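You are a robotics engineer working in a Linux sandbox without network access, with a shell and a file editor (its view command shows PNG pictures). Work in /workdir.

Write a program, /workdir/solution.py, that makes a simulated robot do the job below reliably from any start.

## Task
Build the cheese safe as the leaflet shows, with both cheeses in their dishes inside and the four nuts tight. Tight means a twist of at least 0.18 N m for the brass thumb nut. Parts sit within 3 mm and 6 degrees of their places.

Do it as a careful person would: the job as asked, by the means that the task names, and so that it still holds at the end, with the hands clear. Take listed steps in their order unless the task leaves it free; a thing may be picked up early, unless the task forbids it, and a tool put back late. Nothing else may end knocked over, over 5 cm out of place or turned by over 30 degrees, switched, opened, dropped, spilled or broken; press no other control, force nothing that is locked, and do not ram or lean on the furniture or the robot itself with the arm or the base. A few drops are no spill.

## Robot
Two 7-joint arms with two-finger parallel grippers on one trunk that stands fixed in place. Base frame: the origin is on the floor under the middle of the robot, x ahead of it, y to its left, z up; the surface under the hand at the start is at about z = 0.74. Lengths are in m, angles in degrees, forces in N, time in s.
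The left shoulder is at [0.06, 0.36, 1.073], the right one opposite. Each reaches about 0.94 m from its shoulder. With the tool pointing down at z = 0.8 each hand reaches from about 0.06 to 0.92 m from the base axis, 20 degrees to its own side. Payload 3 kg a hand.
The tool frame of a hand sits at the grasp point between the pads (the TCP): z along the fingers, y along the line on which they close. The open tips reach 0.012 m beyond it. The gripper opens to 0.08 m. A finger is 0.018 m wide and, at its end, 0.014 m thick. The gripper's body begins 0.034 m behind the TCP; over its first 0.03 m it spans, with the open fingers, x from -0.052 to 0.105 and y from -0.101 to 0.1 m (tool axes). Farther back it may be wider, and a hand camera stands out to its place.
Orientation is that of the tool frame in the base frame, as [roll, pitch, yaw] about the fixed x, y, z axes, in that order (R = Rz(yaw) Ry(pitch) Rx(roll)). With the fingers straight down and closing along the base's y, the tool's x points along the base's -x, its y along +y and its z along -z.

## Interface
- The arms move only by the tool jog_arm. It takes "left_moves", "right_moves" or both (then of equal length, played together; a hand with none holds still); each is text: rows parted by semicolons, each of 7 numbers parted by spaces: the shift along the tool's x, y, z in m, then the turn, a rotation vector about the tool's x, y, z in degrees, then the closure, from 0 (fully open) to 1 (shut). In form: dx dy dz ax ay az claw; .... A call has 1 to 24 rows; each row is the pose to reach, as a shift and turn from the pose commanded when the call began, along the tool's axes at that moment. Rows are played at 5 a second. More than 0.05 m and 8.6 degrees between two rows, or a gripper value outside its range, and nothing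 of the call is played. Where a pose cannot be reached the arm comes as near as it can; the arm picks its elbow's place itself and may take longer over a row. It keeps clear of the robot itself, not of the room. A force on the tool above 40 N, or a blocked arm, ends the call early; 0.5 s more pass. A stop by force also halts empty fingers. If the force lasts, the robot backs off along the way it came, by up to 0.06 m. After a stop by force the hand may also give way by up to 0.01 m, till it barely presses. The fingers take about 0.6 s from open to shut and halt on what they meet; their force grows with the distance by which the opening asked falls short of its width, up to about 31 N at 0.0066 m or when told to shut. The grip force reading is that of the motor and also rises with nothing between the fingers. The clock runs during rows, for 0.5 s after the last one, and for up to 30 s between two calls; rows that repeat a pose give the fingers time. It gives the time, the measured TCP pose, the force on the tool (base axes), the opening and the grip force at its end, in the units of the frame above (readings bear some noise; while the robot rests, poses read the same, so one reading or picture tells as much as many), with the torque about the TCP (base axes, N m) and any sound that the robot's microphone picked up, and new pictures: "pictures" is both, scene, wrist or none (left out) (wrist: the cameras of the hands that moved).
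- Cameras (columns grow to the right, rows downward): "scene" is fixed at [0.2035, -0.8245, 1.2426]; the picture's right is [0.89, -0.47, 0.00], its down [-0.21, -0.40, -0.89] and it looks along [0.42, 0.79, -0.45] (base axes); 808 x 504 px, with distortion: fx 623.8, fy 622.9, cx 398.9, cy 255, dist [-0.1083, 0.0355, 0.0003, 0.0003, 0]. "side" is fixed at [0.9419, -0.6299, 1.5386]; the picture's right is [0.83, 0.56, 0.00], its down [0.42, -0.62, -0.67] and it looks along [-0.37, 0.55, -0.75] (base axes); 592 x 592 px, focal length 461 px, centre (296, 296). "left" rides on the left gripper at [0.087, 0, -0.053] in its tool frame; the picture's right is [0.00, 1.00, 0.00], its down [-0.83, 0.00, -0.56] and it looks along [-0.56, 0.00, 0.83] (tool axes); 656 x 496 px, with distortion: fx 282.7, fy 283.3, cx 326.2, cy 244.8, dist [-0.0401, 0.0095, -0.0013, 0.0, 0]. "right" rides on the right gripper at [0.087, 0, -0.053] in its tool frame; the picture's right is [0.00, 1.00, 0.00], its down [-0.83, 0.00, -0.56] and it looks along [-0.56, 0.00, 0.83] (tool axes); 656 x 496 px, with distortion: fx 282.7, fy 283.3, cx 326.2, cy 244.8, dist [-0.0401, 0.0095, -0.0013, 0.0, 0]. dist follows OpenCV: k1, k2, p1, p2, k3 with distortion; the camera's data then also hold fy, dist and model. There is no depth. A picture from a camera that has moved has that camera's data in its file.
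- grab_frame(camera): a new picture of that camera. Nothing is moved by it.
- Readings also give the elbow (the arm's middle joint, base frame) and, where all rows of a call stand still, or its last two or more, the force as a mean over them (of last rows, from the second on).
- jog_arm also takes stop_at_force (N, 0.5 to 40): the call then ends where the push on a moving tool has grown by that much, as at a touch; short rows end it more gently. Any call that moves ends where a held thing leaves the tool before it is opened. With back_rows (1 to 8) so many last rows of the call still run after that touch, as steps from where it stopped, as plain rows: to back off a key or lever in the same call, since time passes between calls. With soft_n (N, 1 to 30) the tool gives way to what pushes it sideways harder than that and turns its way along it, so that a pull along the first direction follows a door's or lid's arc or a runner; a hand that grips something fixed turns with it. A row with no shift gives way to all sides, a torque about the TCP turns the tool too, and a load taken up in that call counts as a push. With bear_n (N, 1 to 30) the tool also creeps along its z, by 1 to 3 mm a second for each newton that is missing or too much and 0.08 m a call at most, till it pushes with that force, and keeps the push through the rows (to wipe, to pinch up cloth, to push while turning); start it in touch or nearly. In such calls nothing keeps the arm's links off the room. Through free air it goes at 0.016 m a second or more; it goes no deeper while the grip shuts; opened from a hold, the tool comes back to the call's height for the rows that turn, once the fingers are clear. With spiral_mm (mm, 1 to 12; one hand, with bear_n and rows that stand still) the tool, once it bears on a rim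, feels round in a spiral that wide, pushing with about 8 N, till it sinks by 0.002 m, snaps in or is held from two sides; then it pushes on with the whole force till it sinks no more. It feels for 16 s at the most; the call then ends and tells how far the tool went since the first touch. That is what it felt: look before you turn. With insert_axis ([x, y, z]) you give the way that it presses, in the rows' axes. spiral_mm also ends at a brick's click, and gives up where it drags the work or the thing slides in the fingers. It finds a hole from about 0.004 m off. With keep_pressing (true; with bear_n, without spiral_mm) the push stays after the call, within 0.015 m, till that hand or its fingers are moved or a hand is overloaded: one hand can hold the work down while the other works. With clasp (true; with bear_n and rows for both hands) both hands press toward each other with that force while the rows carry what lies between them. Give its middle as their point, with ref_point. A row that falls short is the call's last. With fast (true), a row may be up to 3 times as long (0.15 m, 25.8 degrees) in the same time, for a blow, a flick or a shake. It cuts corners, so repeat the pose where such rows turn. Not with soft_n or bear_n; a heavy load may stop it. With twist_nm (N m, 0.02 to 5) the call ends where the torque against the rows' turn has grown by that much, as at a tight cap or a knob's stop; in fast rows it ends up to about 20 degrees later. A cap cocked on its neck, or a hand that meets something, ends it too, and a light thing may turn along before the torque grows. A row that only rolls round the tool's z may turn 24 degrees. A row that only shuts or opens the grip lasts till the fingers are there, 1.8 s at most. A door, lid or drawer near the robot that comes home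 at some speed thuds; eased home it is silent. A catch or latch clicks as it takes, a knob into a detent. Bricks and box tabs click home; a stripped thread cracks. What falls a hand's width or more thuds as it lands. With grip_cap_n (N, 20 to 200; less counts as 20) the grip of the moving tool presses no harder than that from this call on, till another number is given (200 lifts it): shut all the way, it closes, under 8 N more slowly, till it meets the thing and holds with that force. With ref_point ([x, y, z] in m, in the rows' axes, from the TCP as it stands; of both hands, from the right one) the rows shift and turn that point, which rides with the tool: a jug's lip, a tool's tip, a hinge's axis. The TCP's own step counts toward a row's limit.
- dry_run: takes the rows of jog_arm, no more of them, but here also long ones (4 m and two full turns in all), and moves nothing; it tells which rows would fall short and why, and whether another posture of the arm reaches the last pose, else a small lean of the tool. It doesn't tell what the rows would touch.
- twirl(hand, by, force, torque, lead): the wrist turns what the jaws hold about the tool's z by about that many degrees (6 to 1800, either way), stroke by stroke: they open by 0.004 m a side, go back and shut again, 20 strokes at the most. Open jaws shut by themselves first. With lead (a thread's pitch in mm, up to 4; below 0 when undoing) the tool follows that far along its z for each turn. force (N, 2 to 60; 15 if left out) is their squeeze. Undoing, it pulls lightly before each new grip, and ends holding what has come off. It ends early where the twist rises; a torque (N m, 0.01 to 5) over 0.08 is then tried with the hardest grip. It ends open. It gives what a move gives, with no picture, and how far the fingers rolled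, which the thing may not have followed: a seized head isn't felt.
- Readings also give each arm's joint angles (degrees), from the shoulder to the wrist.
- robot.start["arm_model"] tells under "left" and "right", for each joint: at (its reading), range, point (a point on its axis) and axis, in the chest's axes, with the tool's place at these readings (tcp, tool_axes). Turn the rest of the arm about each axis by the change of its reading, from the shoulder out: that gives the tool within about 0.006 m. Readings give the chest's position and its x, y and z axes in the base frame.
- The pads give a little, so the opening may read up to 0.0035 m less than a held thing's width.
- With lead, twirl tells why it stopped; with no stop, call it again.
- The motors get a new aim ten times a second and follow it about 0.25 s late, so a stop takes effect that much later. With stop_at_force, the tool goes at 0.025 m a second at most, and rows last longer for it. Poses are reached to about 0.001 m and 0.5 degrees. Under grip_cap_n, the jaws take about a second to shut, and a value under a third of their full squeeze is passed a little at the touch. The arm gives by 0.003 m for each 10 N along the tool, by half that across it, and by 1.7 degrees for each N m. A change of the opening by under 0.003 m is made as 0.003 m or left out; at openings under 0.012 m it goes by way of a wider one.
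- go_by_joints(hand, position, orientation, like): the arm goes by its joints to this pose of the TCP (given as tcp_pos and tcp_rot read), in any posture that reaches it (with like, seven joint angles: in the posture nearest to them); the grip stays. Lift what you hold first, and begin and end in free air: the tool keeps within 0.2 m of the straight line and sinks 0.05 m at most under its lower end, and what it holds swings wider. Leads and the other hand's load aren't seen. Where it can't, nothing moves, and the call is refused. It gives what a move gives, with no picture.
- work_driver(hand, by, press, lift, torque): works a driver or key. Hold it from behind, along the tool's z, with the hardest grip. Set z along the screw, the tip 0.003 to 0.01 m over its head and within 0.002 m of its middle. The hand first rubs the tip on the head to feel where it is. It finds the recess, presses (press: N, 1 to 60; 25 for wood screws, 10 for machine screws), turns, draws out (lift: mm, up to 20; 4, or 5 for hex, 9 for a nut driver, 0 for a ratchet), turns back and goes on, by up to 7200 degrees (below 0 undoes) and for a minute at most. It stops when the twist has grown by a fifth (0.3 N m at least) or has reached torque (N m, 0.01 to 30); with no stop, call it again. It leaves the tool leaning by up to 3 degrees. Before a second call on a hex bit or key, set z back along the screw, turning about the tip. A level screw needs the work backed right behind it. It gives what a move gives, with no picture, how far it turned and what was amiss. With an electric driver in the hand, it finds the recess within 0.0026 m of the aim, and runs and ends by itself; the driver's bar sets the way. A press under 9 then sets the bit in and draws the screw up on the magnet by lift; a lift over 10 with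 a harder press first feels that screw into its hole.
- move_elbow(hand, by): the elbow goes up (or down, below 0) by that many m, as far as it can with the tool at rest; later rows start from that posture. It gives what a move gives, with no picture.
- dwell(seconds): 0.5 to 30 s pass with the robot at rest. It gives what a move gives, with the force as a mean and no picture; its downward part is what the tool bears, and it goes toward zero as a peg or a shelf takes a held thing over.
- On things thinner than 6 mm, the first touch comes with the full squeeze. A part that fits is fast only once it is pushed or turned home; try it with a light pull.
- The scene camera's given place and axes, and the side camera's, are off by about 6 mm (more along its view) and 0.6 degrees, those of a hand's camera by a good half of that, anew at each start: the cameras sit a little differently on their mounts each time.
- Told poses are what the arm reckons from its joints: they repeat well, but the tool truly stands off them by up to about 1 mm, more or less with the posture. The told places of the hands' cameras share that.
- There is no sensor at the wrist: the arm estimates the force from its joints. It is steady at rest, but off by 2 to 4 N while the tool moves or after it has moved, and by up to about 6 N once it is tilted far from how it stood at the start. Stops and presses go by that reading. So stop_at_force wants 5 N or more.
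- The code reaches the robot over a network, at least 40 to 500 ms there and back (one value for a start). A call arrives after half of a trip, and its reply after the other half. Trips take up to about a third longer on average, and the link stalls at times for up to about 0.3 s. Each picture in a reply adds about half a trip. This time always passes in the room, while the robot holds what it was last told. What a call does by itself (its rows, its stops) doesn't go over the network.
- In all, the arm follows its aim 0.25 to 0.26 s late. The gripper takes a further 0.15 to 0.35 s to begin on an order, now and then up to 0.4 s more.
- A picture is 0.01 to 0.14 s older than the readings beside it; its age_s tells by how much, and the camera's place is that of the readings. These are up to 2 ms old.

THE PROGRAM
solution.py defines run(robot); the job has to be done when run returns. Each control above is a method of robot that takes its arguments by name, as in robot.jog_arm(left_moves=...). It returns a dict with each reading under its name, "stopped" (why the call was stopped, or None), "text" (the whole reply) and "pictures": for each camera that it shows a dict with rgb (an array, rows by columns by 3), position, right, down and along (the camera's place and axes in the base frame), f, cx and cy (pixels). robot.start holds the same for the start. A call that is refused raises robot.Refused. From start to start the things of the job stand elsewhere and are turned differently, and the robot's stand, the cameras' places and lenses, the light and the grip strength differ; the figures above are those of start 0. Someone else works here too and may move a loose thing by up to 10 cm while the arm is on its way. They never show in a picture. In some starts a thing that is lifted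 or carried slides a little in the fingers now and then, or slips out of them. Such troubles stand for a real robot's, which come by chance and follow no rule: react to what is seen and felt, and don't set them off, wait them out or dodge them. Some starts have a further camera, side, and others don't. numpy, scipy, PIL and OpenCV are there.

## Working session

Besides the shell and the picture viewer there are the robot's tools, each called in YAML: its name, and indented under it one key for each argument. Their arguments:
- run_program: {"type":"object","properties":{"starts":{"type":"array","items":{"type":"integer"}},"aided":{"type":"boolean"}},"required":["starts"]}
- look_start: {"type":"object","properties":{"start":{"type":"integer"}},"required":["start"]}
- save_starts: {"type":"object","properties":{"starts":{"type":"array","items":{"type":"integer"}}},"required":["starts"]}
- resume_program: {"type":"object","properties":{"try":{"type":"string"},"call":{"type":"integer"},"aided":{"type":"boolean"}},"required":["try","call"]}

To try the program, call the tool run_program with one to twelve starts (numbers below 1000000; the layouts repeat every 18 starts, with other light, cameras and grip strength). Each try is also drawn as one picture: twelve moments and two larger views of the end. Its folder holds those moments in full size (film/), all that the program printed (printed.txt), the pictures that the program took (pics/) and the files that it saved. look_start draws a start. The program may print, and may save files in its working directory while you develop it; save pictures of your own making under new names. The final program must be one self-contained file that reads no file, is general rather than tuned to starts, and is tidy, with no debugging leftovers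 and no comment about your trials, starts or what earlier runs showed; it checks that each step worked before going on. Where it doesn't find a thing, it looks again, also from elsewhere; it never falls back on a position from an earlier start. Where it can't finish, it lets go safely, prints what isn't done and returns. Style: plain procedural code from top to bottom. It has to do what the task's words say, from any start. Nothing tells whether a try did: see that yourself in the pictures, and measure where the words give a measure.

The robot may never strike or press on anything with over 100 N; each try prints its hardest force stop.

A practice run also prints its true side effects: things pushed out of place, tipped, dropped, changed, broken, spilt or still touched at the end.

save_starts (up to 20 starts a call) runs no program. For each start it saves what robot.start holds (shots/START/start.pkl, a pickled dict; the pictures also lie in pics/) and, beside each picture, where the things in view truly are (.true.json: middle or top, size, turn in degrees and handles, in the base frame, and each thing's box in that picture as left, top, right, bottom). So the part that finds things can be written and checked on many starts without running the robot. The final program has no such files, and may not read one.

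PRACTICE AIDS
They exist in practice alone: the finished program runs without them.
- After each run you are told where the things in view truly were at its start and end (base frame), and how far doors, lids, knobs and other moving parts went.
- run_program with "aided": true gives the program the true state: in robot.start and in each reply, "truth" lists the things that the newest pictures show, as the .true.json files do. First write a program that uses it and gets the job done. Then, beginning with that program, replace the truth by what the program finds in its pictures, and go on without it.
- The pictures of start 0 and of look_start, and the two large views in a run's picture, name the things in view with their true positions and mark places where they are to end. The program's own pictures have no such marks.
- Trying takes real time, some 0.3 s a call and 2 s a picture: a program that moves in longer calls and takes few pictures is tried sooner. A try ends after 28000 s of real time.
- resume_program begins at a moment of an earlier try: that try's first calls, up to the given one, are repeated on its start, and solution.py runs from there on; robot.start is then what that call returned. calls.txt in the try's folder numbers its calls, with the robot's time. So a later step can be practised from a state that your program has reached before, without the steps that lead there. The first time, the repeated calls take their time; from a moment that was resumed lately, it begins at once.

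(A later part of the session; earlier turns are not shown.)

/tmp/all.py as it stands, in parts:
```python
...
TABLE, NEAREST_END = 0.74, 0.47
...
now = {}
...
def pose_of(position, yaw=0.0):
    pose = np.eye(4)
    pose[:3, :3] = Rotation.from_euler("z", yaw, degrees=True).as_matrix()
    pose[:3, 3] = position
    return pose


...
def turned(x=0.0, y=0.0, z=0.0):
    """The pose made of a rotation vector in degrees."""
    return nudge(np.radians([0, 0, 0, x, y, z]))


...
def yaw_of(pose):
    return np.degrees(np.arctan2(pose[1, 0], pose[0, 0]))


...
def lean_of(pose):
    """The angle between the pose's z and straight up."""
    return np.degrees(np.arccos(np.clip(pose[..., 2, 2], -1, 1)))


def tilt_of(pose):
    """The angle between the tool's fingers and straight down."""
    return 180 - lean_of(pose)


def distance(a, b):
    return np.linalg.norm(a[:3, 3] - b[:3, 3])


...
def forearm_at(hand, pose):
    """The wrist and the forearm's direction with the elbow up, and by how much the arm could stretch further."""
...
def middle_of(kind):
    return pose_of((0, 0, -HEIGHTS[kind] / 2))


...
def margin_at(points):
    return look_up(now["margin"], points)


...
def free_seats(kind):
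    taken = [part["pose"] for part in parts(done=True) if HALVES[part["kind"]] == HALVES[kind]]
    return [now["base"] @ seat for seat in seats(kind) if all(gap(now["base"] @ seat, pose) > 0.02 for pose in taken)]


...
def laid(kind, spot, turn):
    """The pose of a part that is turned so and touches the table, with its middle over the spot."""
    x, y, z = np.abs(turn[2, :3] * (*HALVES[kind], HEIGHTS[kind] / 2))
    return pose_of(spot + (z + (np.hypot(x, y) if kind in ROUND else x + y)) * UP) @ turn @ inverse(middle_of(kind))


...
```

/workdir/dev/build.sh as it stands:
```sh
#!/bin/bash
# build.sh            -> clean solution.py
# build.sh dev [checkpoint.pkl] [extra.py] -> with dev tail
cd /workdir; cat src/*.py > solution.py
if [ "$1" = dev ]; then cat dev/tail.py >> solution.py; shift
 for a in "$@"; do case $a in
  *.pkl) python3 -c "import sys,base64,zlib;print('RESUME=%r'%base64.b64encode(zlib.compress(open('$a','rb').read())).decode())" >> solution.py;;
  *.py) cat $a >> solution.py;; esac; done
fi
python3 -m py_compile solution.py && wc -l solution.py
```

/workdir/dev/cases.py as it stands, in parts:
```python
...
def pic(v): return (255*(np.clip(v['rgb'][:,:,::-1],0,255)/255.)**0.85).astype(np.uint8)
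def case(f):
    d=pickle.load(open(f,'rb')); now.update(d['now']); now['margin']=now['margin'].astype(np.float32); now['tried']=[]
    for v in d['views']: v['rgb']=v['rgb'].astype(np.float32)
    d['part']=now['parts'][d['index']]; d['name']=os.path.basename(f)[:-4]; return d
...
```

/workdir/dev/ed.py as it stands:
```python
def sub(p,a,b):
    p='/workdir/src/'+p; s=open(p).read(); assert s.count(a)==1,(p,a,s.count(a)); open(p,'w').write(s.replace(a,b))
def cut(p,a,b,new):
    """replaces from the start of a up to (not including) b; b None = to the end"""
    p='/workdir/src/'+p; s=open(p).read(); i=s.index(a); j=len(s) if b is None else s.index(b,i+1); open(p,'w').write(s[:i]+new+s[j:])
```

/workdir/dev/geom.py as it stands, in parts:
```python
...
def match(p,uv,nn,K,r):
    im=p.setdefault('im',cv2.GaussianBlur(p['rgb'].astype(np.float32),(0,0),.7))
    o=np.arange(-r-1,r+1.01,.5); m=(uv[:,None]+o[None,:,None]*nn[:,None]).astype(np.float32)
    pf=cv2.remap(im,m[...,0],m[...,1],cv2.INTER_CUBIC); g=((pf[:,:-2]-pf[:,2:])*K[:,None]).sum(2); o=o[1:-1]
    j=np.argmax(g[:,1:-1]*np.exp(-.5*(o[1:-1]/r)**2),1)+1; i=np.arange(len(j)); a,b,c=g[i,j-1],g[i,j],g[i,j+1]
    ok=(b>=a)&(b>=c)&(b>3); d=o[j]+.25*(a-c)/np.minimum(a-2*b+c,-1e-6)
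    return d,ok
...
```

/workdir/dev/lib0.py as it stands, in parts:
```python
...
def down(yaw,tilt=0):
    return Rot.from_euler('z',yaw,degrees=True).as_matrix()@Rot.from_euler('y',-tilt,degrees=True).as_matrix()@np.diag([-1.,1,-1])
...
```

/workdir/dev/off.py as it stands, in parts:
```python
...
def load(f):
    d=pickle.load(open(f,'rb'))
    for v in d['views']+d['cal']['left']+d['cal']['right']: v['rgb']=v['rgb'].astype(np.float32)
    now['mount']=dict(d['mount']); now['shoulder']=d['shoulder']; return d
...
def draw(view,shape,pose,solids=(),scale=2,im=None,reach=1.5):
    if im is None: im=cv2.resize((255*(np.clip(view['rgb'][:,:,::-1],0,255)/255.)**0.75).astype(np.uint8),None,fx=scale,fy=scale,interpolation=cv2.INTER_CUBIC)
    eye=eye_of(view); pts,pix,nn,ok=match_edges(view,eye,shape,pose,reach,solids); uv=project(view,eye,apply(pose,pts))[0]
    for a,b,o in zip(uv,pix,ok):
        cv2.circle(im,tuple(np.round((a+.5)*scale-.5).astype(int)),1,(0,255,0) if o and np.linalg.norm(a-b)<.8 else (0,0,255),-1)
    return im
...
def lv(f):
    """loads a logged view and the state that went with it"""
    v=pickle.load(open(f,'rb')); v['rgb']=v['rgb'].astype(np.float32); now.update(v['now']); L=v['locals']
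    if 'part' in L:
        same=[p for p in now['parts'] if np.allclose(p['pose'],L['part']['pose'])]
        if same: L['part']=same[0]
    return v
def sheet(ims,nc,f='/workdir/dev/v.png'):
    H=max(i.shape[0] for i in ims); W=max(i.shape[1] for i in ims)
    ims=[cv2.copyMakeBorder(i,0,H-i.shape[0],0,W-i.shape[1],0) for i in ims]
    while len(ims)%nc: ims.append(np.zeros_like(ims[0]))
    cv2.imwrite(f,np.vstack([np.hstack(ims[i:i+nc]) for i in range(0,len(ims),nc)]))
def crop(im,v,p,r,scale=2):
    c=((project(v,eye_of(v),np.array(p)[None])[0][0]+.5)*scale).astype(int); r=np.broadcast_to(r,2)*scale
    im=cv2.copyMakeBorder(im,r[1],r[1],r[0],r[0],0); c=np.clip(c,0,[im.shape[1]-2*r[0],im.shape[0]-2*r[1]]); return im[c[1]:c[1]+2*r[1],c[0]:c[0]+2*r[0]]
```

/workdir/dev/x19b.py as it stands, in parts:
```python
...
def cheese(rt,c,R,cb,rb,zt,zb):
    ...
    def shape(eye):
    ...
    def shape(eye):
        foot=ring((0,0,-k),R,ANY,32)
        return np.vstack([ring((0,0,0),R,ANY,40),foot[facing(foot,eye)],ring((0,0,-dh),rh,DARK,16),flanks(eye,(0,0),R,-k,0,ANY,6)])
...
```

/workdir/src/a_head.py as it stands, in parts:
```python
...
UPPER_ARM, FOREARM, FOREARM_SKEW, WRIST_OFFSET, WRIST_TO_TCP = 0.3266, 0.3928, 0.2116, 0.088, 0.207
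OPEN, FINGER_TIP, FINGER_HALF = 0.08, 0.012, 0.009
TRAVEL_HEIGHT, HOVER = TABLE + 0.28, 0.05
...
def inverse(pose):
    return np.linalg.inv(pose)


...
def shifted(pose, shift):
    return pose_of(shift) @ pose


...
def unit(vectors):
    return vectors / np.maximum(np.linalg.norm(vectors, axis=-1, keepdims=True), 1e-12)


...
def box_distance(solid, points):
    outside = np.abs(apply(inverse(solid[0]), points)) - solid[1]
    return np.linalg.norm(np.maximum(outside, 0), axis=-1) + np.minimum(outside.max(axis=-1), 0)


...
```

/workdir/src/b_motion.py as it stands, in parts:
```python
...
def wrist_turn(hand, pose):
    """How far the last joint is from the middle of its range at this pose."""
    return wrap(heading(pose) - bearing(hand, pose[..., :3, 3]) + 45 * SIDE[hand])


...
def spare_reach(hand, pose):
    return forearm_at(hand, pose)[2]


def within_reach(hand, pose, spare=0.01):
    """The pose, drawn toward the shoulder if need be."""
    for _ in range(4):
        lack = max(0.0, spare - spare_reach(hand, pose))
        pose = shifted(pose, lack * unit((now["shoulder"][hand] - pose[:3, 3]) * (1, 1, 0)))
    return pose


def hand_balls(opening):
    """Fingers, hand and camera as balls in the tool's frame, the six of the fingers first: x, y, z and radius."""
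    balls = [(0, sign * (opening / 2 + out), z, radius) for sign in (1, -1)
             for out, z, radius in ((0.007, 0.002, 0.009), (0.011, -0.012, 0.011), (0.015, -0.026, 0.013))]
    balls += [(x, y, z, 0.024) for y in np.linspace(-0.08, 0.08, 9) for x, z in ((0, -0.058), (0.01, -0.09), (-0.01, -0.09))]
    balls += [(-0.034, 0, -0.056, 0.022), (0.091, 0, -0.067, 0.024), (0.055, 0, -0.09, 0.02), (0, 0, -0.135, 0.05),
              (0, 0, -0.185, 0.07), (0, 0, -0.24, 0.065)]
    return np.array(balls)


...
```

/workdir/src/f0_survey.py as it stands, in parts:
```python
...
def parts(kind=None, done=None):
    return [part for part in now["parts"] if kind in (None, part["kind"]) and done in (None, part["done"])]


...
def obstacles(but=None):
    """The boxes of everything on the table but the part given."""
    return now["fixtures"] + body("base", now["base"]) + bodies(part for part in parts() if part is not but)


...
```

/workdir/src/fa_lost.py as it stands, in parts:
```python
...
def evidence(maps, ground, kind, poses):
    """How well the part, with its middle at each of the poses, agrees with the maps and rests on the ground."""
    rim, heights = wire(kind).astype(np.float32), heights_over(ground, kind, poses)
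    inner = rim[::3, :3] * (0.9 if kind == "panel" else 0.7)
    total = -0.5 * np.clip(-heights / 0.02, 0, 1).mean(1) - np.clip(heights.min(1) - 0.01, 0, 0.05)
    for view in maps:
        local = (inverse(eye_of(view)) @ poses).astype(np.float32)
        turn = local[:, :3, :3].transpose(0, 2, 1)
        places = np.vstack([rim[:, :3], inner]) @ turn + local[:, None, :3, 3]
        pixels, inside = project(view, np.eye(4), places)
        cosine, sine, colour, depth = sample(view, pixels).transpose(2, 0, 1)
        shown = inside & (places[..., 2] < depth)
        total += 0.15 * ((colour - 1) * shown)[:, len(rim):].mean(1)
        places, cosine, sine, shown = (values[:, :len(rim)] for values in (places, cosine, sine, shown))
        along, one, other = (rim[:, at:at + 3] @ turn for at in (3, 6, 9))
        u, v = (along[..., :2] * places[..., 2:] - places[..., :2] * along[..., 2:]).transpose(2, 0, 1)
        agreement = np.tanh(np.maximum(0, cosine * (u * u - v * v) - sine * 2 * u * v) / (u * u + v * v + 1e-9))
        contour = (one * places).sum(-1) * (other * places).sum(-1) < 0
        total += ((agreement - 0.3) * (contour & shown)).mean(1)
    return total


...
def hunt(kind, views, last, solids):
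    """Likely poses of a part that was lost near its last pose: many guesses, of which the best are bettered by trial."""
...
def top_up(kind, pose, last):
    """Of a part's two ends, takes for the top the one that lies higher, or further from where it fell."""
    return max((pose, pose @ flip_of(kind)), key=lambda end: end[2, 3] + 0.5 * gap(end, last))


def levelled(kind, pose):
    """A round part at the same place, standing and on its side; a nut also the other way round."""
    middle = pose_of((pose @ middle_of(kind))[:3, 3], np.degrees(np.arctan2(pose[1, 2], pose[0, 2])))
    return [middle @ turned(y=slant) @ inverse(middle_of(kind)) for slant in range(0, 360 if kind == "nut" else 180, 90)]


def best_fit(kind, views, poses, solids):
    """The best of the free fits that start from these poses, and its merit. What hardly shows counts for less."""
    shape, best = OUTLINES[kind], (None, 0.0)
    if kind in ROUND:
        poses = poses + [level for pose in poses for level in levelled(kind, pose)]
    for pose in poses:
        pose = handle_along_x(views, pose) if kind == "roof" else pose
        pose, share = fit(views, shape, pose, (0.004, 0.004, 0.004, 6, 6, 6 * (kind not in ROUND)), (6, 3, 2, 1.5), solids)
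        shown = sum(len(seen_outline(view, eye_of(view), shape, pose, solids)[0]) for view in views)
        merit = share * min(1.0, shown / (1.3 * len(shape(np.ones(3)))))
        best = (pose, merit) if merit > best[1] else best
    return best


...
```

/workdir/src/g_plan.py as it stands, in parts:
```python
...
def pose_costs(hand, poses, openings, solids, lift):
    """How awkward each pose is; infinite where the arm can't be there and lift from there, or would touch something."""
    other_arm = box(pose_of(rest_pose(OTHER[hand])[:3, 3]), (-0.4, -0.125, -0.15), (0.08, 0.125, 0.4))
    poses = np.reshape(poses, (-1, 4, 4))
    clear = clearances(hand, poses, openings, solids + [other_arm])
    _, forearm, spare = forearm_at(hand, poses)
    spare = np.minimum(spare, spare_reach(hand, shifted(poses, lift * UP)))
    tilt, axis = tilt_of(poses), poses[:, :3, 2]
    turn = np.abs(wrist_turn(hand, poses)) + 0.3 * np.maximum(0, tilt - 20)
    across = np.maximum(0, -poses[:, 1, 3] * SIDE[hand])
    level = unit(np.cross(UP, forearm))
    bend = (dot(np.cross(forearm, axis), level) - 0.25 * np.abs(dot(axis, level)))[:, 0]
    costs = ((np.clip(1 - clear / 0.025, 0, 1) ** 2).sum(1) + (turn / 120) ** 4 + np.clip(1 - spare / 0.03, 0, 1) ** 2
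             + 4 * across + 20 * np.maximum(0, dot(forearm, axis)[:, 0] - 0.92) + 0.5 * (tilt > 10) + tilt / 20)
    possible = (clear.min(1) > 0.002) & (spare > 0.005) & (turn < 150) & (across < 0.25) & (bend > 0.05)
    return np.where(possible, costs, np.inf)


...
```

```bash
cd /workdir; export OMP_NUM_THREADS=1; cat > dev/t1.py <<'E'
exec(open('dev/off.py').read())
vs=[lv('runs/033_start502/v%d.pkl'%n) for n in (334,336,339)]
ims=[]
for v in vs:
    im=cv2.resize((255*(np.clip(v['rgb'][:,:,::-1],0,255)/255.)**0.85).astype(np.uint8),None,fx=6,fy=6,interpolation=cv2.INTER_CUBIC)
    ims.append(crop(im,v,(.64,-.487,.752),35,6))
part=[p for p in now['parts'] if p['lost']][0]; solids=obstacles(part)
best=[]
for yaw in range(0,360,15):
    pose=laid('nut',np.array([.64,-.487,TABLE]),turned(z=yaw)@turned(y=90))
    p,q=best_fit('nut',vs,[pose],solids); best.append((q,yaw,p))
best.sort(key=lambda b:-b[0])
for q,yaw,p in best[:4]: print(q,yaw,(p@middle_of('nut'))[:3,3],lean_of(p))
for v in vs: ims.append(crop(draw(v,nut_outline,best[0][2],solids,6),v,(.64,-.487,.752),35,6))
sheet(ims,3)
t=time.time()
H=hunt('nut',vs,part['pose'],solids); print(time.time()-t)
for h in H: print((h@middle_of('nut'))[:3,3],lean_of(h),best_fit('nut',vs,[top_up('nut',h,part['pose'])],solids)[1])
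E
python3 dev/t1.py
```

```text
0.7162534435261708 165 [ 0.6398 -0.488   0.7514] 90.23121396747786
0.7162534435261708 180 [ 0.6399 -0.4879  0.7514] 90.0816936805579
0.7162534435261708 345 [ 0.6398 -0.488   0.7514] 90.24413676237187
0.7079889807162535 0 [ 0.6399 -0.4879  0.7514] 90.18659170425119
17.346618175506592
[ 0.6569 -0.7625  0.7561] 158.73496001096882 0.34328358208955223
[ 0.6586 -0.7648  0.7511] 12.924262600210474 0.39850064133696955
[ 0.527  -0.1846  0.8911] 37.9835861220411 0.45387562628941935
[ 0.6412 -0.4877  0.7495] 6.977963221906454 0.403921568627451
[ 0.6677 -0.7727  0.7626] 87.56258321003158 0.07902298850574711
[0.737  0.0509 0.7871] 110.6243263579038 0.06844156269443624
[0.7306 0.0819 0.7834] 87.46427260110018 0.377406584303136
[ 1.0524 -0.4476  0.7546] 49.117469728145686 0.16615089890951956
[ 0.6348 -0.7719  0.7556] 102.91917296103412 0.1349451377715934
[ 0.5788 -0.7688  0.752 ] 93.15602295092158 0.22319984473054277
[ 0.078  -0.4358  0.7561] 80.36140288033113 0.12621140410187062
[ 0.6532 -0.8495  0.7567] 73.68947518513819 0.0
```

View /workdir/dev/v.png

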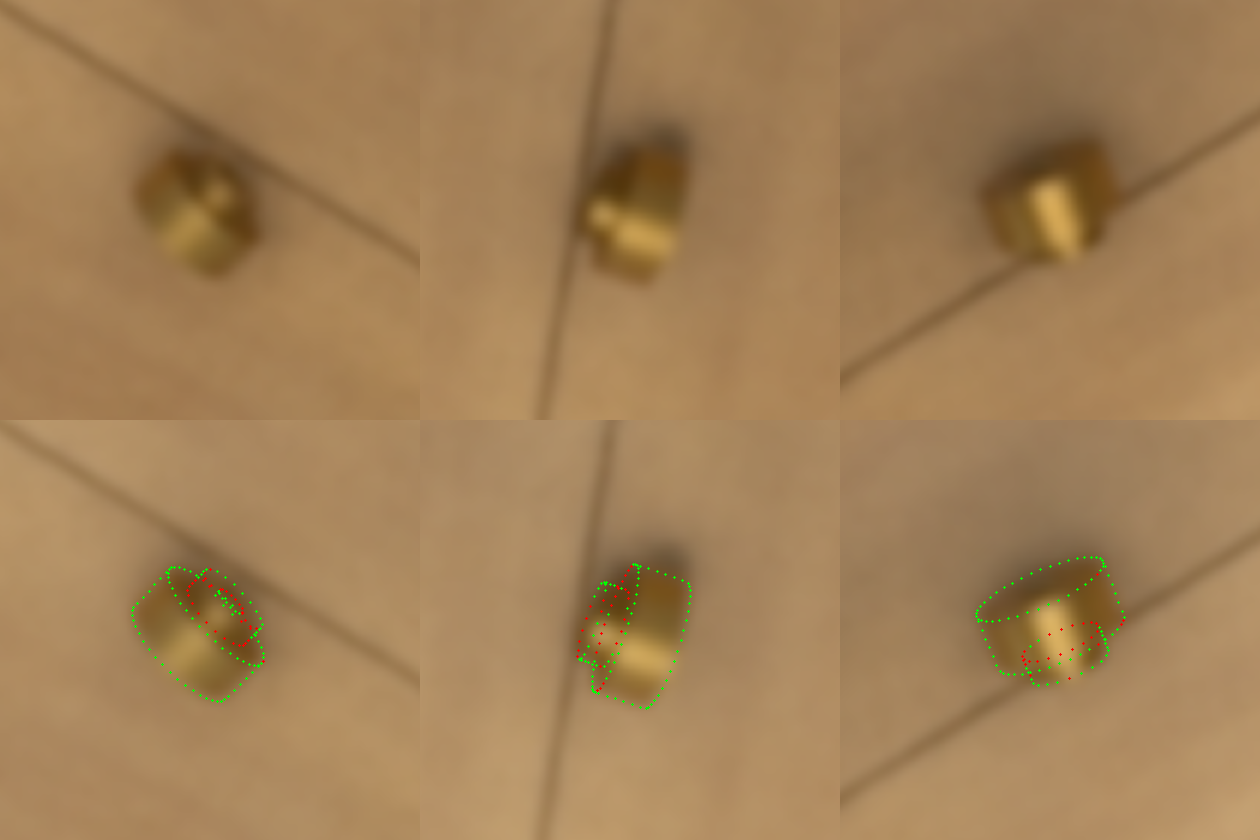

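```bash
cd /workdir; export OMP_NUM_THREADS=1; cat > dev/t2.py <<'E'
exec(open('dev/off.py').read())
import re
now['shoulder']={'left':np.array([.06,.36,1.073]),'right':np.array([.06,-.36,1.073])}
rows=[]
for f in sorted(glob.glob('runs/0[23]*/track.txt')):
    for l in open(f):
        m=re.match(r'(\d+) (\w+) (\w) t=\S+ p \[(.*?)\] rot \[(.*?)\].*elbow \[(.*?)\] q \[(.*?)\]',l)
        if not m: continue
        p,r,e,q=(np.array(m[i].split(),float) for i in (4,5,6,7))
        if q[3]>162:
            h={'l':'left','r':'right'}[m[3]]; T=pose_of(p/1e3); T[:3,:3]=Rotation.from_euler('xyz',r,degrees=True).as_matrix()
            w,_,sp=forearm_at(h,T); d=w-now['shoulder'][h]
            rows.append((q[3],f[5:17],m[1],h[0],p,np.hypot(*d[:2]),np.linalg.norm(d),q[2],tilt_of(T)))
rows.sort(key=lambda r:-r[0])
for r in rows[:45]: print('q4 %.0f %s %s %s %s level %.3f span %.3f q3 %.0f tilt %.0f'%r)
print(len(rows))
E
python3 dev/t2.py
```

```text
q4 174 033_start505 83 r [ 319.8 -229.   890.6] level 0.200 span 0.201 q3 46 tilt 1
q4 174 033_start505 135 r [ 388.6 -374.6 1019.2] level 0.175 span 0.206 q3 -40 tilt 33
q4 174 033_start505 138 r [ 384.7 -378.3 1048.9] level 0.162 span 0.208 q3 -40 tilt 39
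q4 174 033_start505 140 r [ 384.6 -378.3 1070.3] level 0.159 span 0.217 q3 -20 tilt 39
q4 173 033_start500 82 r [ 356.8 -300.7  813.3] level 0.213 span 0.220 q3 -15 tilt 1
q4 173 033_start500 88 r [ 356.2 -299.8  812.6] level 0.214 span 0.220 q3 -16 tilt 0
q4 172 033_start500 74 r [ 294.1 -264.  1020. ] level 0.165 span 0.226 q3 -2 tilt 0
q4 172 033_start500 81 r [ 355.2 -300.7  937.5] level 0.212 span 0.223 q3 -4 tilt 1
q4 172 033_start505 139 r [ 385.1 -378.2 1070.5] level 0.159 span 0.218 q3 -37 tilt 39
q4 171 021_start200 234 l [369.8 293.6 897.7] level 0.228 span 0.230 q3 -3 tilt 0
q4 171 021_start200 236 l [369.6 292.9 896.9] level 0.229 span 0.231 q3 -4 tilt 0
q4 171 021_start200 238 l [369.6 293.1 872. ] level 0.229 span 0.229 q3 -4 tilt 0
q4 171 021_start200 239 l [369.8 293.2 846.6] level 0.229 span 0.230 q3 -4 tilt 0
q4 171 021_start200 240 l [369.7 293.1 846.6] level 0.228 span 0.229 q3 -4 tilt 0
q4 171 021_start200 241 l [369.8 293.  876.8] level 0.229 span 0.229 q3 -4 tilt 0
q4 171 033_start500 70 r [ 304.1 -235.6  814.3] level 0.186 span 0.193 q3 94 tilt 0
q4 171 033_start500 84 r [ 355.6 -299.2  788.1] level 0.214 span 0.228 q3 -3 tilt 0
q4 171 033_start500 87 r [ 356.8 -299.2  792.6] level 0.217 span 0.229 q3 -9 tilt 0
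q4 171 033_start505 137 r [ 387.8 -374.1 1071.2] level 0.165 span 0.226 q3 -21 tilt 33
q4 170 020_start122 89 r [ 303.  -236.4  814.2] level 0.184 span 0.191 q3 97 tilt 0
q4 170 020_start122 95 r [ 303.3 -235.8  814.2] level 0.185 span 0.192 q3 97 tilt 0
q4 170 022_start302 74 r [ 303.3 -235.2  814.6] level 0.186 span 0.193 q3 96 tilt 0
q4 170 022_start302 80 r [ 301.8 -237.3  814.2] level 0.182 span 0.190 q3 96 tilt 0
q4 170 023_start122 88 r [ 301.9 -235.7  813.7] level 0.184 span 0.192 q3 97 tilt 0
q4 170 033_start500 85 r [ 356.2 -299.8  762.4] level 0.388 span 0.402 q3 3 tilt 1
q4 170 033_start500 86 r [ 356.  -299.8  762.3] level 0.388 span 0.402 q3 3 tilt 1
q4 170 033_start505 136 r [ 388.1 -374.4 1070.7] level 0.165 span 0.225 q3 -34 tilt 33
q4 169 023_start122 82 r [ 304.2 -234.6  813.8] level 0.187 span 0.194 q3 98 tilt 0
q4 169 033_start500 76 r [ 282.  -214.3 1019.8] level 0.178 span 0.235 q3 29 tilt 0
q4 169 033_start505 76 r [ 310.9 -258.7 1020.2] level 0.182 span 0.239 q3 8 tilt 0
q4 168 020_start121 271 r [ 388.4 -349.2  806.6] level 0.241 span 0.248 q3 4 tilt 0
q4 168 020_start121 277 r [ 386.8 -349.8  805.5] level 0.239 span 0.246 q3 8 tilt 0
q4 168 020_start122 94 r [ 302.4 -235.3  793.5] level 0.184 span 0.198 q3 104 tilt 0
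q4 168 022_start302 76 r [ 301.1 -237.6  788.6] level 0.359 span 0.367 q3 106 tilt 0
q4 168 022_start302 79 r [ 302.  -237.3  793.7] level 0.185 span 0.199 q3 104 tilt 0
q4 168 023_start122 84 r [ 302.5 -235.9  789.1] level 0.356 span 0.364 q3 105 tilt 0
q4 168 023_start122 87 r [ 302.9 -235.4  794. ] level 0.188 span 0.201 q3 104 tilt 0
q4 168 023_start301 285 r [ 387.1 -349.   804.7] level 0.240 span 0.247 q3 -13 tilt 0
q4 168 023_start301 291 r [ 388.1 -349.5  804.2] level 0.241 span 0.249 q3 -17 tilt 0
q4 168 027_start401 283 r [ 341.6 -369.1  804.5] level 0.192 span 0.202 q3 -79 tilt 0
q4 168 033_start505 84 r [ 320.8 -229.2  827.8] level 0.202 span 0.205 q3 92 tilt 1
q4 168 033_start505 87 r [ 320.1 -228.4  826.2] level 0.202 span 0.206 q3 93 tilt 0
q4 168 033_start505 90 r [ 318.7 -228.3  806.7] level 0.251 span 0.255 q3 7 tilt 15
q4 168 033_start505 96 r [ 319.8 -228.4  806.1] level 0.252 span 0.256 q3 8 tilt 15
q4 167 020_start121 276 r [ 387.7 -350.3  785.2] level 0.240 span 0.253 q3 2 tilt 0
147
```

```bash
cd /workdir; export OMP_NUM_THREADS=1; grep "^\[2[5-8][0-9]\]" runs/033_start505/log.txt | cut -c1-190 | head -40; grep "^26[0-9] \|^27[0-9] " runs/033_start505/track.txt | cut -c1-130; grep -h "twirl" runs/033_start50[01]/log.txt | cut -c1-170 | head -50
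```

```text
[253]    fit find_safe/safe_outline share 0.74 d [-0.3  0.7 -0.8] rot [ 0.   0.  -0.1] at [588.8  25.8 739.2]
[253]    fit sits/post_outline share 0.87 d [ 0.3 -0.1 -0.7] rot [0.  0.  0.5] at [683.2 -41.3 860.5]
[253] CHECKPOINT fit_part post t=633
[253]   plan post right 0 0 (0, 0) 2.4 tool tilt 0 -> 0 target [521.4 -68.6 861.2] lean 0
[255]    fit standing/<lambda> share 0.85 d [-0.   0.3  0. ] rot [ 0.   0.  -0.9] at [ 775.  -244.5  852. ]
[262]    fit <genexpr>/<lambda> share 0.88 d [-1.  -0.   1.9] rot [ 0.1 -0.1  0. ] at [ 569.6   22.2 1002.8]
[262]    fit <genexpr>/<lambda> share 0.88 d [-0.2 -0.   0. ] rot [ 0.1 -0.   0. ] at [ 569.9   22.2 1002.7]
[262]    fit find_safe/safe_outline share 0.80 d [ 0.2  0.1 -1.2] rot [0.  0.  0.1] at [588.9  24.9 738.8]
[265] jog_arm stop: stopped in row 15 (right hand): the force on the tool changed by as mu {}
[265] EVENT   insert post False [ 0.3 -0.   3.9] [ 0.5 -0.4  0.1]
[269]    fit <genexpr>/<lambda> share 0.69 d [-1.2 -0.  -0.3] rot [-0.   1.7 -0. ] at [ 569.4   20.6 1007.5]
[269]    fit <genexpr>/<lambda> share 0.88 d [-0.6 -0.1  0. ] rot [0.1 0.  0.1] at [ 568.8   20.4 1003.2]
[269]    fit find_safe/safe_outline share 0.78 d [ 0.5 -0.1 -0.8] rot [ 0.  0. -0.] at [589.4  24.9 739.2]
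[272]   insert post True [ 1.   0.  -0.4] [ 0.9 -1.   2.6]
[276]    fit find_safe/safe_outline share 0.78 d [ 1.   0.3 -1.3] rot [ 0.  0. -0.] at [589.4  25.3 738.7]
[276]    fit sits/post_outline share 0.90 d [ 0.2  0.  -0.1] rot [ 0.   0.  -0.1] at [522.3 -69.1 860.6]
[276] EVENT not sits post
[276]   plan post right 90 0 (90, 0) 4.7 tool tilt 0 -> 0 target [522.1 -69.2 860.7] lean 0
[278]    fit standing/<lambda> share 0.84 d [-0.2  0.7  0. ] rot [0.  0.  0.1] at [523.1 -69.4 860.6]
[278]   plan post right 0 0 (0, 0) 4.7 tool tilt 0 -> 0 target [522.1 -69.2 860.7] lean 0
[280]    fit standing/<lambda> share 0.89 d [ 0.5 -0.3  0. ] rot [ 0.   0.  -0.5] at [522.6 -68.7 860.6]
[282]    fit find_safe/safe_outline share 0.78 d [ 0.2  0.3 -1.9] rot [0.  0.  0.1] at [588.5  25.6 738.1]
[282]    fit sits/post_outline share 0.85 d [ 0.2 -0.  -0.1] rot [ 0.   0.  -0.4] at [521.7 -69.  860. ]
[282] CHECKPOINT fit_part post t=689
[282]   plan post right 0 0 (0, 0) 3.4 tool tilt 0 -> 0 target [655.5 120.2 860.1] lean 0
[284]    fit standing/<lambda> share 0.78 d [-0.1  0.3  0. ] rot [0.  0.  1.1] at [ 771.4 -186.5  852. ]
[284]   plan post right 270 0 (270, 0) 2.8 tool tilt 0 -> 0 target [655.5 120.2 860.1] lean 0
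[286]    fit standing/<lambda> share 0.71 d [0.  0.4 0. ] rot [0.  0.  0.1] at [ 771.4 -186.1  852. ]
260 move r t=644.7 p [ 774.9 -244.6  976.8] rot [179.7   0.2 -86.1] w 23.8 F [ 0.4 -0.3 -0.5] elbow [ 312 -316 1276] q [ 11  37  -
261 move r t=648.2 p [ 568.7   22.  1004.7] rot [-179.9   -0.2 -170.2] w 23.8 F [ 0.6  0.7 -0.8] elbow [ 198 -245 1346] q [ 43  19
263 move r t=650.1 p [519.7 -69.4 995.5] rot [-179.9    0.4 -171. ] w 23.8 F [ 0.7  1.  -0.4] elbow [ 148 -301 1382] q [ 40   4  -
264 lower r t=654.8 p [521.  -69.6 917.1] rot [ 179.7   -0.3 -170.1] w 23.8 F [ 0.8 -1.4  0.9] elbow [ 180 -275 1365] q [ 39  12  
265 lower r t=658.6 p [521.1 -69.8 861.6] rot [ 179.8   -0.3 -170.1] w 23.8 F [ 0.5 -0.4  0.1] elbow [ 206 -255 1346] q [ 39  19  
266 still_holding r t=659.9 p [521.2 -69.7 861.6] rot [ 179.8   -0.3 -170.1] w 23.8 F [ 0.3 -0.6 -0.1] elbow [ 206 -255 1346] q [ 
267 move r t=663.6 p [ 520.3  -69.6 1007.8] rot [ 179.7   -0.4 -170.1] w 23.8 F [ 2.   0.6 -1.3] elbow [ 145 -304 1383] q [ 38   4
268 move r t=665.1 p [ 568.2   20.4 1007.2] rot [ 179.9    0.1 -170.6] w 23.8 F [ 0.6 -0.9  0.4] elbow [ 198 -250 1348] q [ 40  18
270 move r t=667.3 p [ 520.5  -70.3 1000.4] rot [ 179.9   -0.3 -170.1] w 23.8 F [0.3 1.1 0.6] elbow [ 148 -302 1382] q [ 37   4  -
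271 lower r t=671.9 p [521.4 -69.8 915.2] rot [ 179.5    0.  -170.6] w 23.8 F [-0.7 -0.5  0.2] elbow [ 182 -277 1364] q [ 37  12  
272 lower r t=675.4 p [521.7 -69.8 861.7] rot [ 179.6   -0.1 -170.6] w 23.8 F [ 0.9 -1.   2.6] elbow [ 206 -255 1346] q [ 39  19  
273 set_fingers r t=677.0 p [521.8 -70.  860.5] rot [ 179.6   -0.1 -170.6] w 39.8 F [1.  0.3 1.6] elbow [ 206 -254 1345] q [ 39  1
274 move r t=678.0 p [521.  -69.7 890.7] rot [ 179.6   -0.1 -170.6] w 39.8 F [ 0.1 -0.5 -0.8] elbow [ 192 -266 1357] q [ 39  15  -
275 move r t=680.0 p [ 566.1   21.1 1010.5] rot [-179.8    0.2 -170.6] w 79.6 F [1.1 1.2 0.3] elbow [ 196 -249 1349] q [ 41  18  -
277 move r t=682.5 p [523.  -68.9 905.3] rot [ 180.     0.  -170.7] w 39.8 F [ 0.2 -0.9 -0.3] elbow [ 187 -272 1361] q [ 38  14  -
279 move r t=687.2 p [523.  -69.7 905.5] rot [180.    0.3 -80.3] w 39.8 F [-1.1 -0.4 -1. ] elbow [ 187 -273 1361] q [ 37  14  -5 1
[283] twirl ['fingers rolled: 1050.0', 'strokes: 7']
[284] twirl ['fingers rolled: 890.0', 'strokes: 6']
[285] twirl stop: the twist at the wrist rose to the torque asked for {'fingers rolled': 249.0}
[285] twirl ['fingers rolled: 249.0', 'strokes: 4']
[307] twirl ['fingers rolled: 1070.0', 'strokes: 7']
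[308] twirl ['fingers rolled: 900.0', 'strokes: 6']
[309] twirl stop: the twist at the wrist rose to the torque asked for {'fingers rolled': 223.0}
[309] twirl ['fingers rolled: 223.0', 'strokes: 4']
[331] twirl ['fingers rolled: 1050.0', 'strokes: 7']
[332] twirl ['fingers rolled: 900.0', 'strokes: 6']
[333] twirl stop: the twist at the wrist rose to the torque asked for {'fingers rolled': 249.0}
[333] twirl ['fingers rolled: 249.0', 'strokes: 4']
[362] twirl ['fingers rolled: 1040.0', 'strokes: 7']
[363] twirl ['fingers rolled: 940.0', 'strokes: 6']
[364] twirl stop: the twist at the wrist rose to the torque asked for {'fingers rolled': 184.0}
[364] twirl ['fingers rolled: 184.0', 'strokes: 4']
[371] twirl stop: the twist at the wrist rose to the torque asked for {'fingers rolled': 143.0}
[371] twirl ['fingers rolled: 143.0', 'strokes: 3']
[378] twirl stop: the twist at the wrist rose to the torque asked for {'fingers rolled': 48.0}
[378] twirl ['fingers rolled: 48.0', 'strokes: 2']
[385] twirl stop: the twist at the wrist rose to the torque asked for {'fingers rolled': 184.0}
[385] twirl ['fingers rolled: 184.0', 'strokes: 4']
[392] twirl stop: the twist at the wrist rose to the torque asked for {'fingers rolled': 0.0}
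[392] twirl ['fingers rolled: 0.0', 'strokes: 2']
[399] twirl stop: the twist at the wrist rose to the torque asked for {'fingers rolled': 2.0}
[399] twirl ['fingers rolled: 2.0', 'strokes: 2']
[406] twirl stop: the twist at the wrist rose to the torque asked for {'fingers rolled': 36.0}
[406] twirl ['fingers rolled: 36.0', 'strokes: 2']
[413] twirl stop: the twist at the wrist rose to the torque asked for {'fingers rolled': 23.0}
[413] twirl ['fingers rolled: 23.0', 'strokes: 2']
[239] twirl ['fingers rolled: 1040.0', 'strokes: 7']
[240] twirl ['fingers rolled: 900.0', 'strokes: 6']
[241] twirl stop: the twist at the wrist rose to the torque asked for {'fingers rolled': 256.0}
[241] twirl ['fingers rolled: 256.0', 'strokes: 4']
[263] twirl ['fingers rolled: 1050.0', 'strokes: 7']
[264] twirl ['fingers rolled: 900.0', 'strokes: 6']
[265] twirl stop: the twist at the wrist rose to the torque asked for {'fingers rolled': 223.0}
[265] twirl ['fingers rolled: 223.0', 'strokes: 4']
[288] twirl ['fingers rolled: 1080.0', 'strokes: 7']
[289] twirl ['fingers rolled: 900.0', 'strokes: 6']
[290] twirl stop: the twist at the wrist rose to the torque asked for {'fingers rolled': 184.0}
[290] twirl ['fingers rolled: 184.0', 'strokes: 4']
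[315] twirl ['fingers rolled: 1070.0', 'strokes: 7']
[316] twirl ['fingers rolled: 900.0', 'strokes: 6']
[317] twirl stop: the twist at the wrist rose to the torque asked for {'fingers rolled': 223.0}
[317] twirl ['fingers rolled: 223.0', 'strokes: 4']
[324] twirl stop: the twist at the wrist rose to the torque asked for {'fingers rolled': 1.0}
[324] twirl ['fingers rolled: 1.0', 'strokes: 2']
[331] twirl stop: the twist at the wrist rose to the torque asked for {'fingers rolled': 12.0}
[331] twirl ['fingers rolled: 12.0', 'strokes: 2']
```

```bash
cd /workdir; export OMP_NUM_THREADS=1; grep -hi "sound\|crack\|thud\|click" runs/033_*/log.txt | cut -c1-150 | sed 's/^\[[0-9]*\]//' | sort | uniq -c | sort -rn | head; cat > dev/e1.py <<'E'
exec(open('dev/ed.py').read())
sub('a_head.py','''OPEN, FINGER_TIP''','''# With the wrist nearer to the shoulder than this, the elbow swings aside.
FOLDED = 0.235
OPEN, FINGER_TIP''')
cut('b_motion.py','def within_reach','def hand_balls','''def within_reach(hand, pose, spare=0.01):
    """The pose, drawn toward the shoulder or pushed away from it if need be."""
    for _ in range(4):
        room = spare_reach(hand, pose)
        lack = np.clip(room, spare, UPPER_ARM + FOREARM - FOLDED) - room
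        pose = shifted(pose, lack * unit((now["shoulder"][hand] - pose[:3, 3]) * (1, 1, 0)))
    return pose


''')
sub('g_plan.py','''    turn = np.abs(wrist_turn(hand, poses))''','''    unfolded = np.linalg.norm((poses[:, :3, 3] - WRIST_TO_TCP * axis - now["shoulder"][hand])[:, :2], axis=1)
    spare = np.minimum(spare, unfolded - WRIST_OFFSET - FOLDED + 0.005)
    turn = np.abs(wrist_turn(hand, poses))''')
cut('fa_lost.py','def levelled','def best_fit','''def levelled(kind, pose):
    """A round part at the same place: standing, and on its side in all directions; a nut also upside down."""
    full = 360 if kind == "nut" else 180
    turns = [turned(y=slant) for slant in range(0, full, 180)] + [turned(z=yaw) @ turned(y=90) for yaw in range(0, full, 45)]
    return [pose_of((pose @ middle_of(kind))[:3, 3]) @ turn @ inverse(middle_of(kind)) for turn in turns]


''')
sub('fa_lost.py','''        merit = share * min(1.0, shown / (1.3 * len(shape(np.ones(3)))))
        best = (pose, merit) if merit > best[1] else best
''','''        merit = share * min(1.0, shown / (1.3 * len(shape(np.ones(3)))))
        if merit > best[1] and all(box_distance(solid, (pose @ middle_of(kind))[:3, 3]) > -0.004 for solid in solids):
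            best = pose, merit
''')
sub('fa_lost.py','''    for view in maps:
        local =''','''    total -= 0.1 * (margin_at(poses[:, :3, 3]) == 0)
    for view in maps:
        local =''')
E
python3 dev/e1.py; python3 dev/x4.py > dev/x4_after2.txt 2>&1; diff <(sed 's/ [0-9.]*$//' dev/x4_after.txt) <(sed 's/ [0-9.]*$//' dev/x4_after2.txt) | cut -c1-230; ls dev/cases/*.pkl | wc -l; ls dev/cases | grep -c "^nut.*pkl"; ls dev/cases | grep -c "^cheese.*pkl"
```

```text
      3  jog_arm ['heard: thud']
3c3
< 2 shift 0.00 0.00 -> 0.61 0.04 t0.3 t2.4 t1.7 t1.7 t1.7 ch:r-12/3 ch:r/3 po:l/3 po:l/3 po:l/3 po:l/2 bo:l/1 pa:l/1 pa:l/2 pa:l/1 ro:r/1 nu:l/3 nu:r/2 nu:r/3 nu:r/3
---
> 2 shift 0.00 0.00 -> 0.61 0.04 t0.3 t2.4 t1.7 t1.7 t1.7 ch:r-12/3 ch:r/3 po:l-12/4 po:l/3 po:l/3 po:l/2 bo:l/1 pa:l/1 pa:l/2 pa:l/1 ro:r/1 nu:l/3 nu:r/2 nu:r/3 nu:r/3
6c6
< 5 shift -0.14 -0.02 -> 0.55 0.02 [way nut 4 0.18] t0.4 t2.9 t2.2 t2.4 t2.4 ch:l/1 ch:r/2 po:l/3 po:l/3 po:l/3 po:l/3 bo:l/2 pa:l/1 pa:l/1 pa:l/1 ro:r/1 nu:r/3 nu:r/3 nu:l12/4 nu:r/3
---
> 5 shift -0.14 -0.02 -> 0.55 0.02 [way nut 4 0.18] t0.4 t2.9 t2.2 t2.4 t2.4 ch:l/1 ch:r/2 po:l/3 po:l/3 po:l/3 po:l/3 bo:l/2 pa:l/1 pa:l/1 pa:l/1 ro:r/1 nu:r-21/5 nu:r/3 nu:l12/4 nu:r/3
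14,15c14,15
< 13 shift -0.08 0.00 -> 0.53 -0.04 [way cheese 2 0.09] t0.3 t2.5 t2.4 t2.4 t1.7 ch:l/2 ch:r-12/3 po:l/3 po:l/3 po:l/3 po:l/3 bo:l/2 pa:l/2 pa:l/2 pa:l/1 ro:r/0 nu:r/3 nu:r/4 nu:l12/4 nu:r/2
< 14 shift -0.10 0.02 -> 0.58 -0.02 [way nut 4 0.21] t0.3 t2.4 t2.4 t2.4 t1.7 ch:r/2 ch:l/2 po:l/3 po:l/3 po:l/3 po:l/2 bo:l/2 pa:l/2 pa:l/2 pa:l/1 ro:r/1 nu:r/4 nu:r/3 nu:r/3 nu:l/2
---
> 13 shift -0.08 0.00 -> 0.53 -0.04 [way cheese 2 0.09] t0.3 t2.9 t2.4 t2.4 t1.7 ch:l/2 ch:r-12/3 po:l/3 po:l/3 po:l/3 po:l/3 bo:l/2 pa:l/2 pa:l/2 pa:l/1 ro:r/0 nu:r/3 nu:r/4 nu:l12/4 nu:r/2
> 14 shift -0.10 0.02 -> 0.58 -0.02 [way nut 4 0.21] t0.3 t2.4 t2.4 t2.4 t1.7 ch:l/2 ch:l/2 po:l/3 po:l/3 po:l/3 po:l/2 bo:l/2 pa:l/2 pa:l/2 pa:l/1 ro:r/1 nu:r/4 nu:r/3 nu:r/3 nu:l/2
85
21
13
```

```bash
cd /workdir; export OMP_NUM_THREADS=1; mkdir -p dev/oldloc; cp dev/cases/*.loc dev/oldloc/; python3 dev/cases.py mk 033; ls dev/cases/*_50[0-5]_*.pkl; (python3 dev/cases.py loc nut > dev/l1.txt 2>&1 &  python3 dev/cases.py loc cheese roof post_50 > dev/l2.txt 2>&1; wait); cat > dev/cmp.py <<'E'
exec(open('/workdir/dev/off.py').read())
import os
for l in sum([open(f).read().strip().split('\n') for f in sys.argv[1:]],[]):
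    n=l.split()[0]; k=n.split('_')[0]; o='dev/oldloc/%s.loc'%n
    if not os.path.exists(o): print('NEW',l); continue
    a,b=pickle.load(open(o,'rb')),pickle.load(open('dev/cases/%s.loc'%n,'rb'))
    if (a is None)!=(b is None) or a is not None and (distance(a@middle_of(k),b@middle_of(k))>.003 or abs(lean_of(a)-lean_of(b))>15): print('CHANGED',l,'was',a is not None and (lean_of(a).round(),(a@middle_of(k))[:3,3]),b is not None and (b@middle_of(k))[:3,3])
E
python3 dev/cmp.py dev/l1.txt dev/l2.txt; cat dev/l1.txt dev/l2.txt | wc -l
```

```text
dev/cases/cheese_500_071.pkl
dev/cases/cheese_502_054.pkl
dev/cases/cheese_502_073.pkl
dev/cases/nut_502_332.pkl
dev/cases/nut_502_396.pkl
dev/cases/nut_502_420.pkl
dev/cases/nut_504_279.pkl
dev/cases/nut_504_313.pkl
dev/cases/nut_504_336.pkl
dev/cases/nut_505_066.pkl
dev/cases/nut_505_103.pkl
dev/cases/nut_505_126.pkl
dev/cases/nut_505_155.pkl
dev/cases/nut_505_178.pkl
dev/cases/post_505_293.pkl
dev/cases/roof_505_407.pkl
dev/cases/roof_505_427.pkl
CHANGED nut_215_313 24s [0.45 0.9 ] lean 1 z 144 was (np.float64(18.0), array([ 0.6428, -0.0781,  0.7756])) [ 0.5865 -0.1621  0.8841]
NEW nut_502_332 30s [0.5  0.72] lean 90 z 11
NEW nut_502_396 26s [0.17 0.46] None
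NEW nut_502_420 29s [0.19 0.08] None
NEW nut_504_279 4s [0.82] lean 179 z 8
NEW nut_504_313 3s [0.88] lean 90 z 13
NEW nut_504_336 4s [0.91] lean 0 z 9
NEW nut_505_066 4s [0.85] lean 179 z 8
NEW nut_505_103 3s [0.85] lean 179 z 6
NEW nut_505_126 39s [0.7 0.7] lean 91 z 12
NEW nut_505_155 27s [0.73 0.59] lean 90 z 11
NEW nut_505_178 2s [0.9] lean 1 z 6
NEW cheese_500_071 32s [0.63 0.65] lean 0 z 18
NEW cheese_502_054 35s [0.68 0.69] lean 40 z 32
NEW cheese_502_073 29s [0.6  0.59] lean 0 z 18
NEW post_505_293 1s [0.86] lean 0 z 61
NEW roof_505_407 22s [0.75 0.75] lean 0 z 4
NEW roof_505_427 21s [0.74 0.74] lean 0 z 4
53
```

```bash
cd /workdir; export OMP_NUM_THREADS=1; cat > dev/t1.py <<'E'
import sys; sys.argv=sys.argv[:1]
exec(open('dev/cases.py').read())
d=case('dev/cases/nut_215_313.pkl'); print(d['part']['pose'][:3,3],now['base'][:3,3],yaw_of(now['base']))
for p in parts('nut'): print(p['pose'][:3,3],p['done'],p['lost'])
print([s[:3,3] for s in free_seats('nut')])
sheet([pic(v) for v in d['views']][:2],2)
E
python3 dev/t1.py; grep -h "nut" runs/021_start215/printed.txt | tail -5 | cut -c1-200
```

```text
[0.5787 0.0001 0.9399] [ 0.6643 -0.0786  0.7396] 92.1922828334417
[0.812  0.0491 0.756 ] False False
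[ 0.5373 -0.6072  0.756 ] False False
[0.5787 0.0001 0.9399] False True
[array([0.5792, 0.0002, 0.8946]), array([ 0.5855, -0.1637,  0.8946]), array([ 0.7494, -0.1574,  0.8946]), array([0.7431, 0.0065, 0.8946])]
[38] SLIP nut 9.8s [array([ 586.6, -163.2,  937.5])]
```

```bash
cd /workdir; rm dev/cases/nut_215_313.*; cat dev/dropper.py dev/drop_half.py dev/notwirl.py; dev/build.sh dev dev/notwirl.py dev/dropper.py dev/drop_half.py
```

```text
# ===== synthetic slips: DROP = function(kind, count) -> seconds after the grasp or None =====
class Dropper:
    def __init__(s, r): s._r = r; s.start = r.start; s.Refused = r.Refused; s.due = None; s.t = r.start['time']; s.count = {}; s.last = r.start
    def __getattr__(s, name):
        f = getattr(s._r, name)
        def g(**k):
            r = s.jog(**k) if name == 'jog_arm' else f(**k)
            if 'time' in r: s.t = r['time']; s.last = r
            return r
        return g
    def jog(s, **k):
        hs = [h for h in HANDS if h + '_moves' in k]; h = hs[0]; rows = [x.split() for x in k[h + '_moves'].split(';')]
        if s.due and s.due[0] == h and float(rows[-1][6]) < 0.99: s.due = None
        if s.due and s.due[0] == h and len(hs) == 1 and 'stop_at_force' not in k and 'bear_n' not in k and s.due[1] < s.t + 0.2 * len(rows) + 0.3:
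            i = int(np.clip((s.due[1] - s.t - 0.3) / 0.2, 0, len(rows) - 1)); s.due = None
            rows = (rows + [list(rows[-1]) for _ in range(3)])[:i + 3]
            for x in rows[i:]: x[6] = '%.4f' % max(0, 1 - (s.last[h + '_gripper_width'] + 0.007) / OPEN)
            s._r.jog_arm(**{h + '_moves': ';'.join(map(' '.join, rows))}); DEV['n'] += 1
            r = dict(s._r.jog_arm(**{h + '_moves': '0 0 0 0 0 0 1'})); r['stopped'] = 'FAKE: the held thing left the tool'
            return r
        r = s._r.jog_arm(**k)
        if 'grip_cap_n' in k and r[h + '_gripper_width'] > 0.003 and DEV.get('kind') != 'base':
            kind = DEV.get('kind'); s.count[kind] = s.count.get(kind, 0) + 1; t = DROP(kind, s.count[kind])
            if t is not None: s.due = (h, r['time'] + t)
        return r
_run2 = run
def run(robot):
    global RNG
    RNG = np.random.default_rng(int(robot.start['pictures'].get('left', {'rgb': np.zeros(1)})['rgb'].sum()) if robot.start.get('pictures') else 1)
    _run2(Dropper(robot))
def DROP(kind, n):
    key = id(DEV.get('part')); seen = DEV.setdefault('dropped', set())
    if key in seen or DEV.get('stage') != 'fit_part': return None
    seen.add(key)
    return RNG.uniform(1, 6) if RNG.random() < RATE.get(kind, 0) else None
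RATE = dict(cheese=0.4, post=0.4, board=0.6, panel=0.6, roof=0.6, nut=0.4)
DEV['show'] = 0
def tighten(nut): return True
2182 solution.py
```

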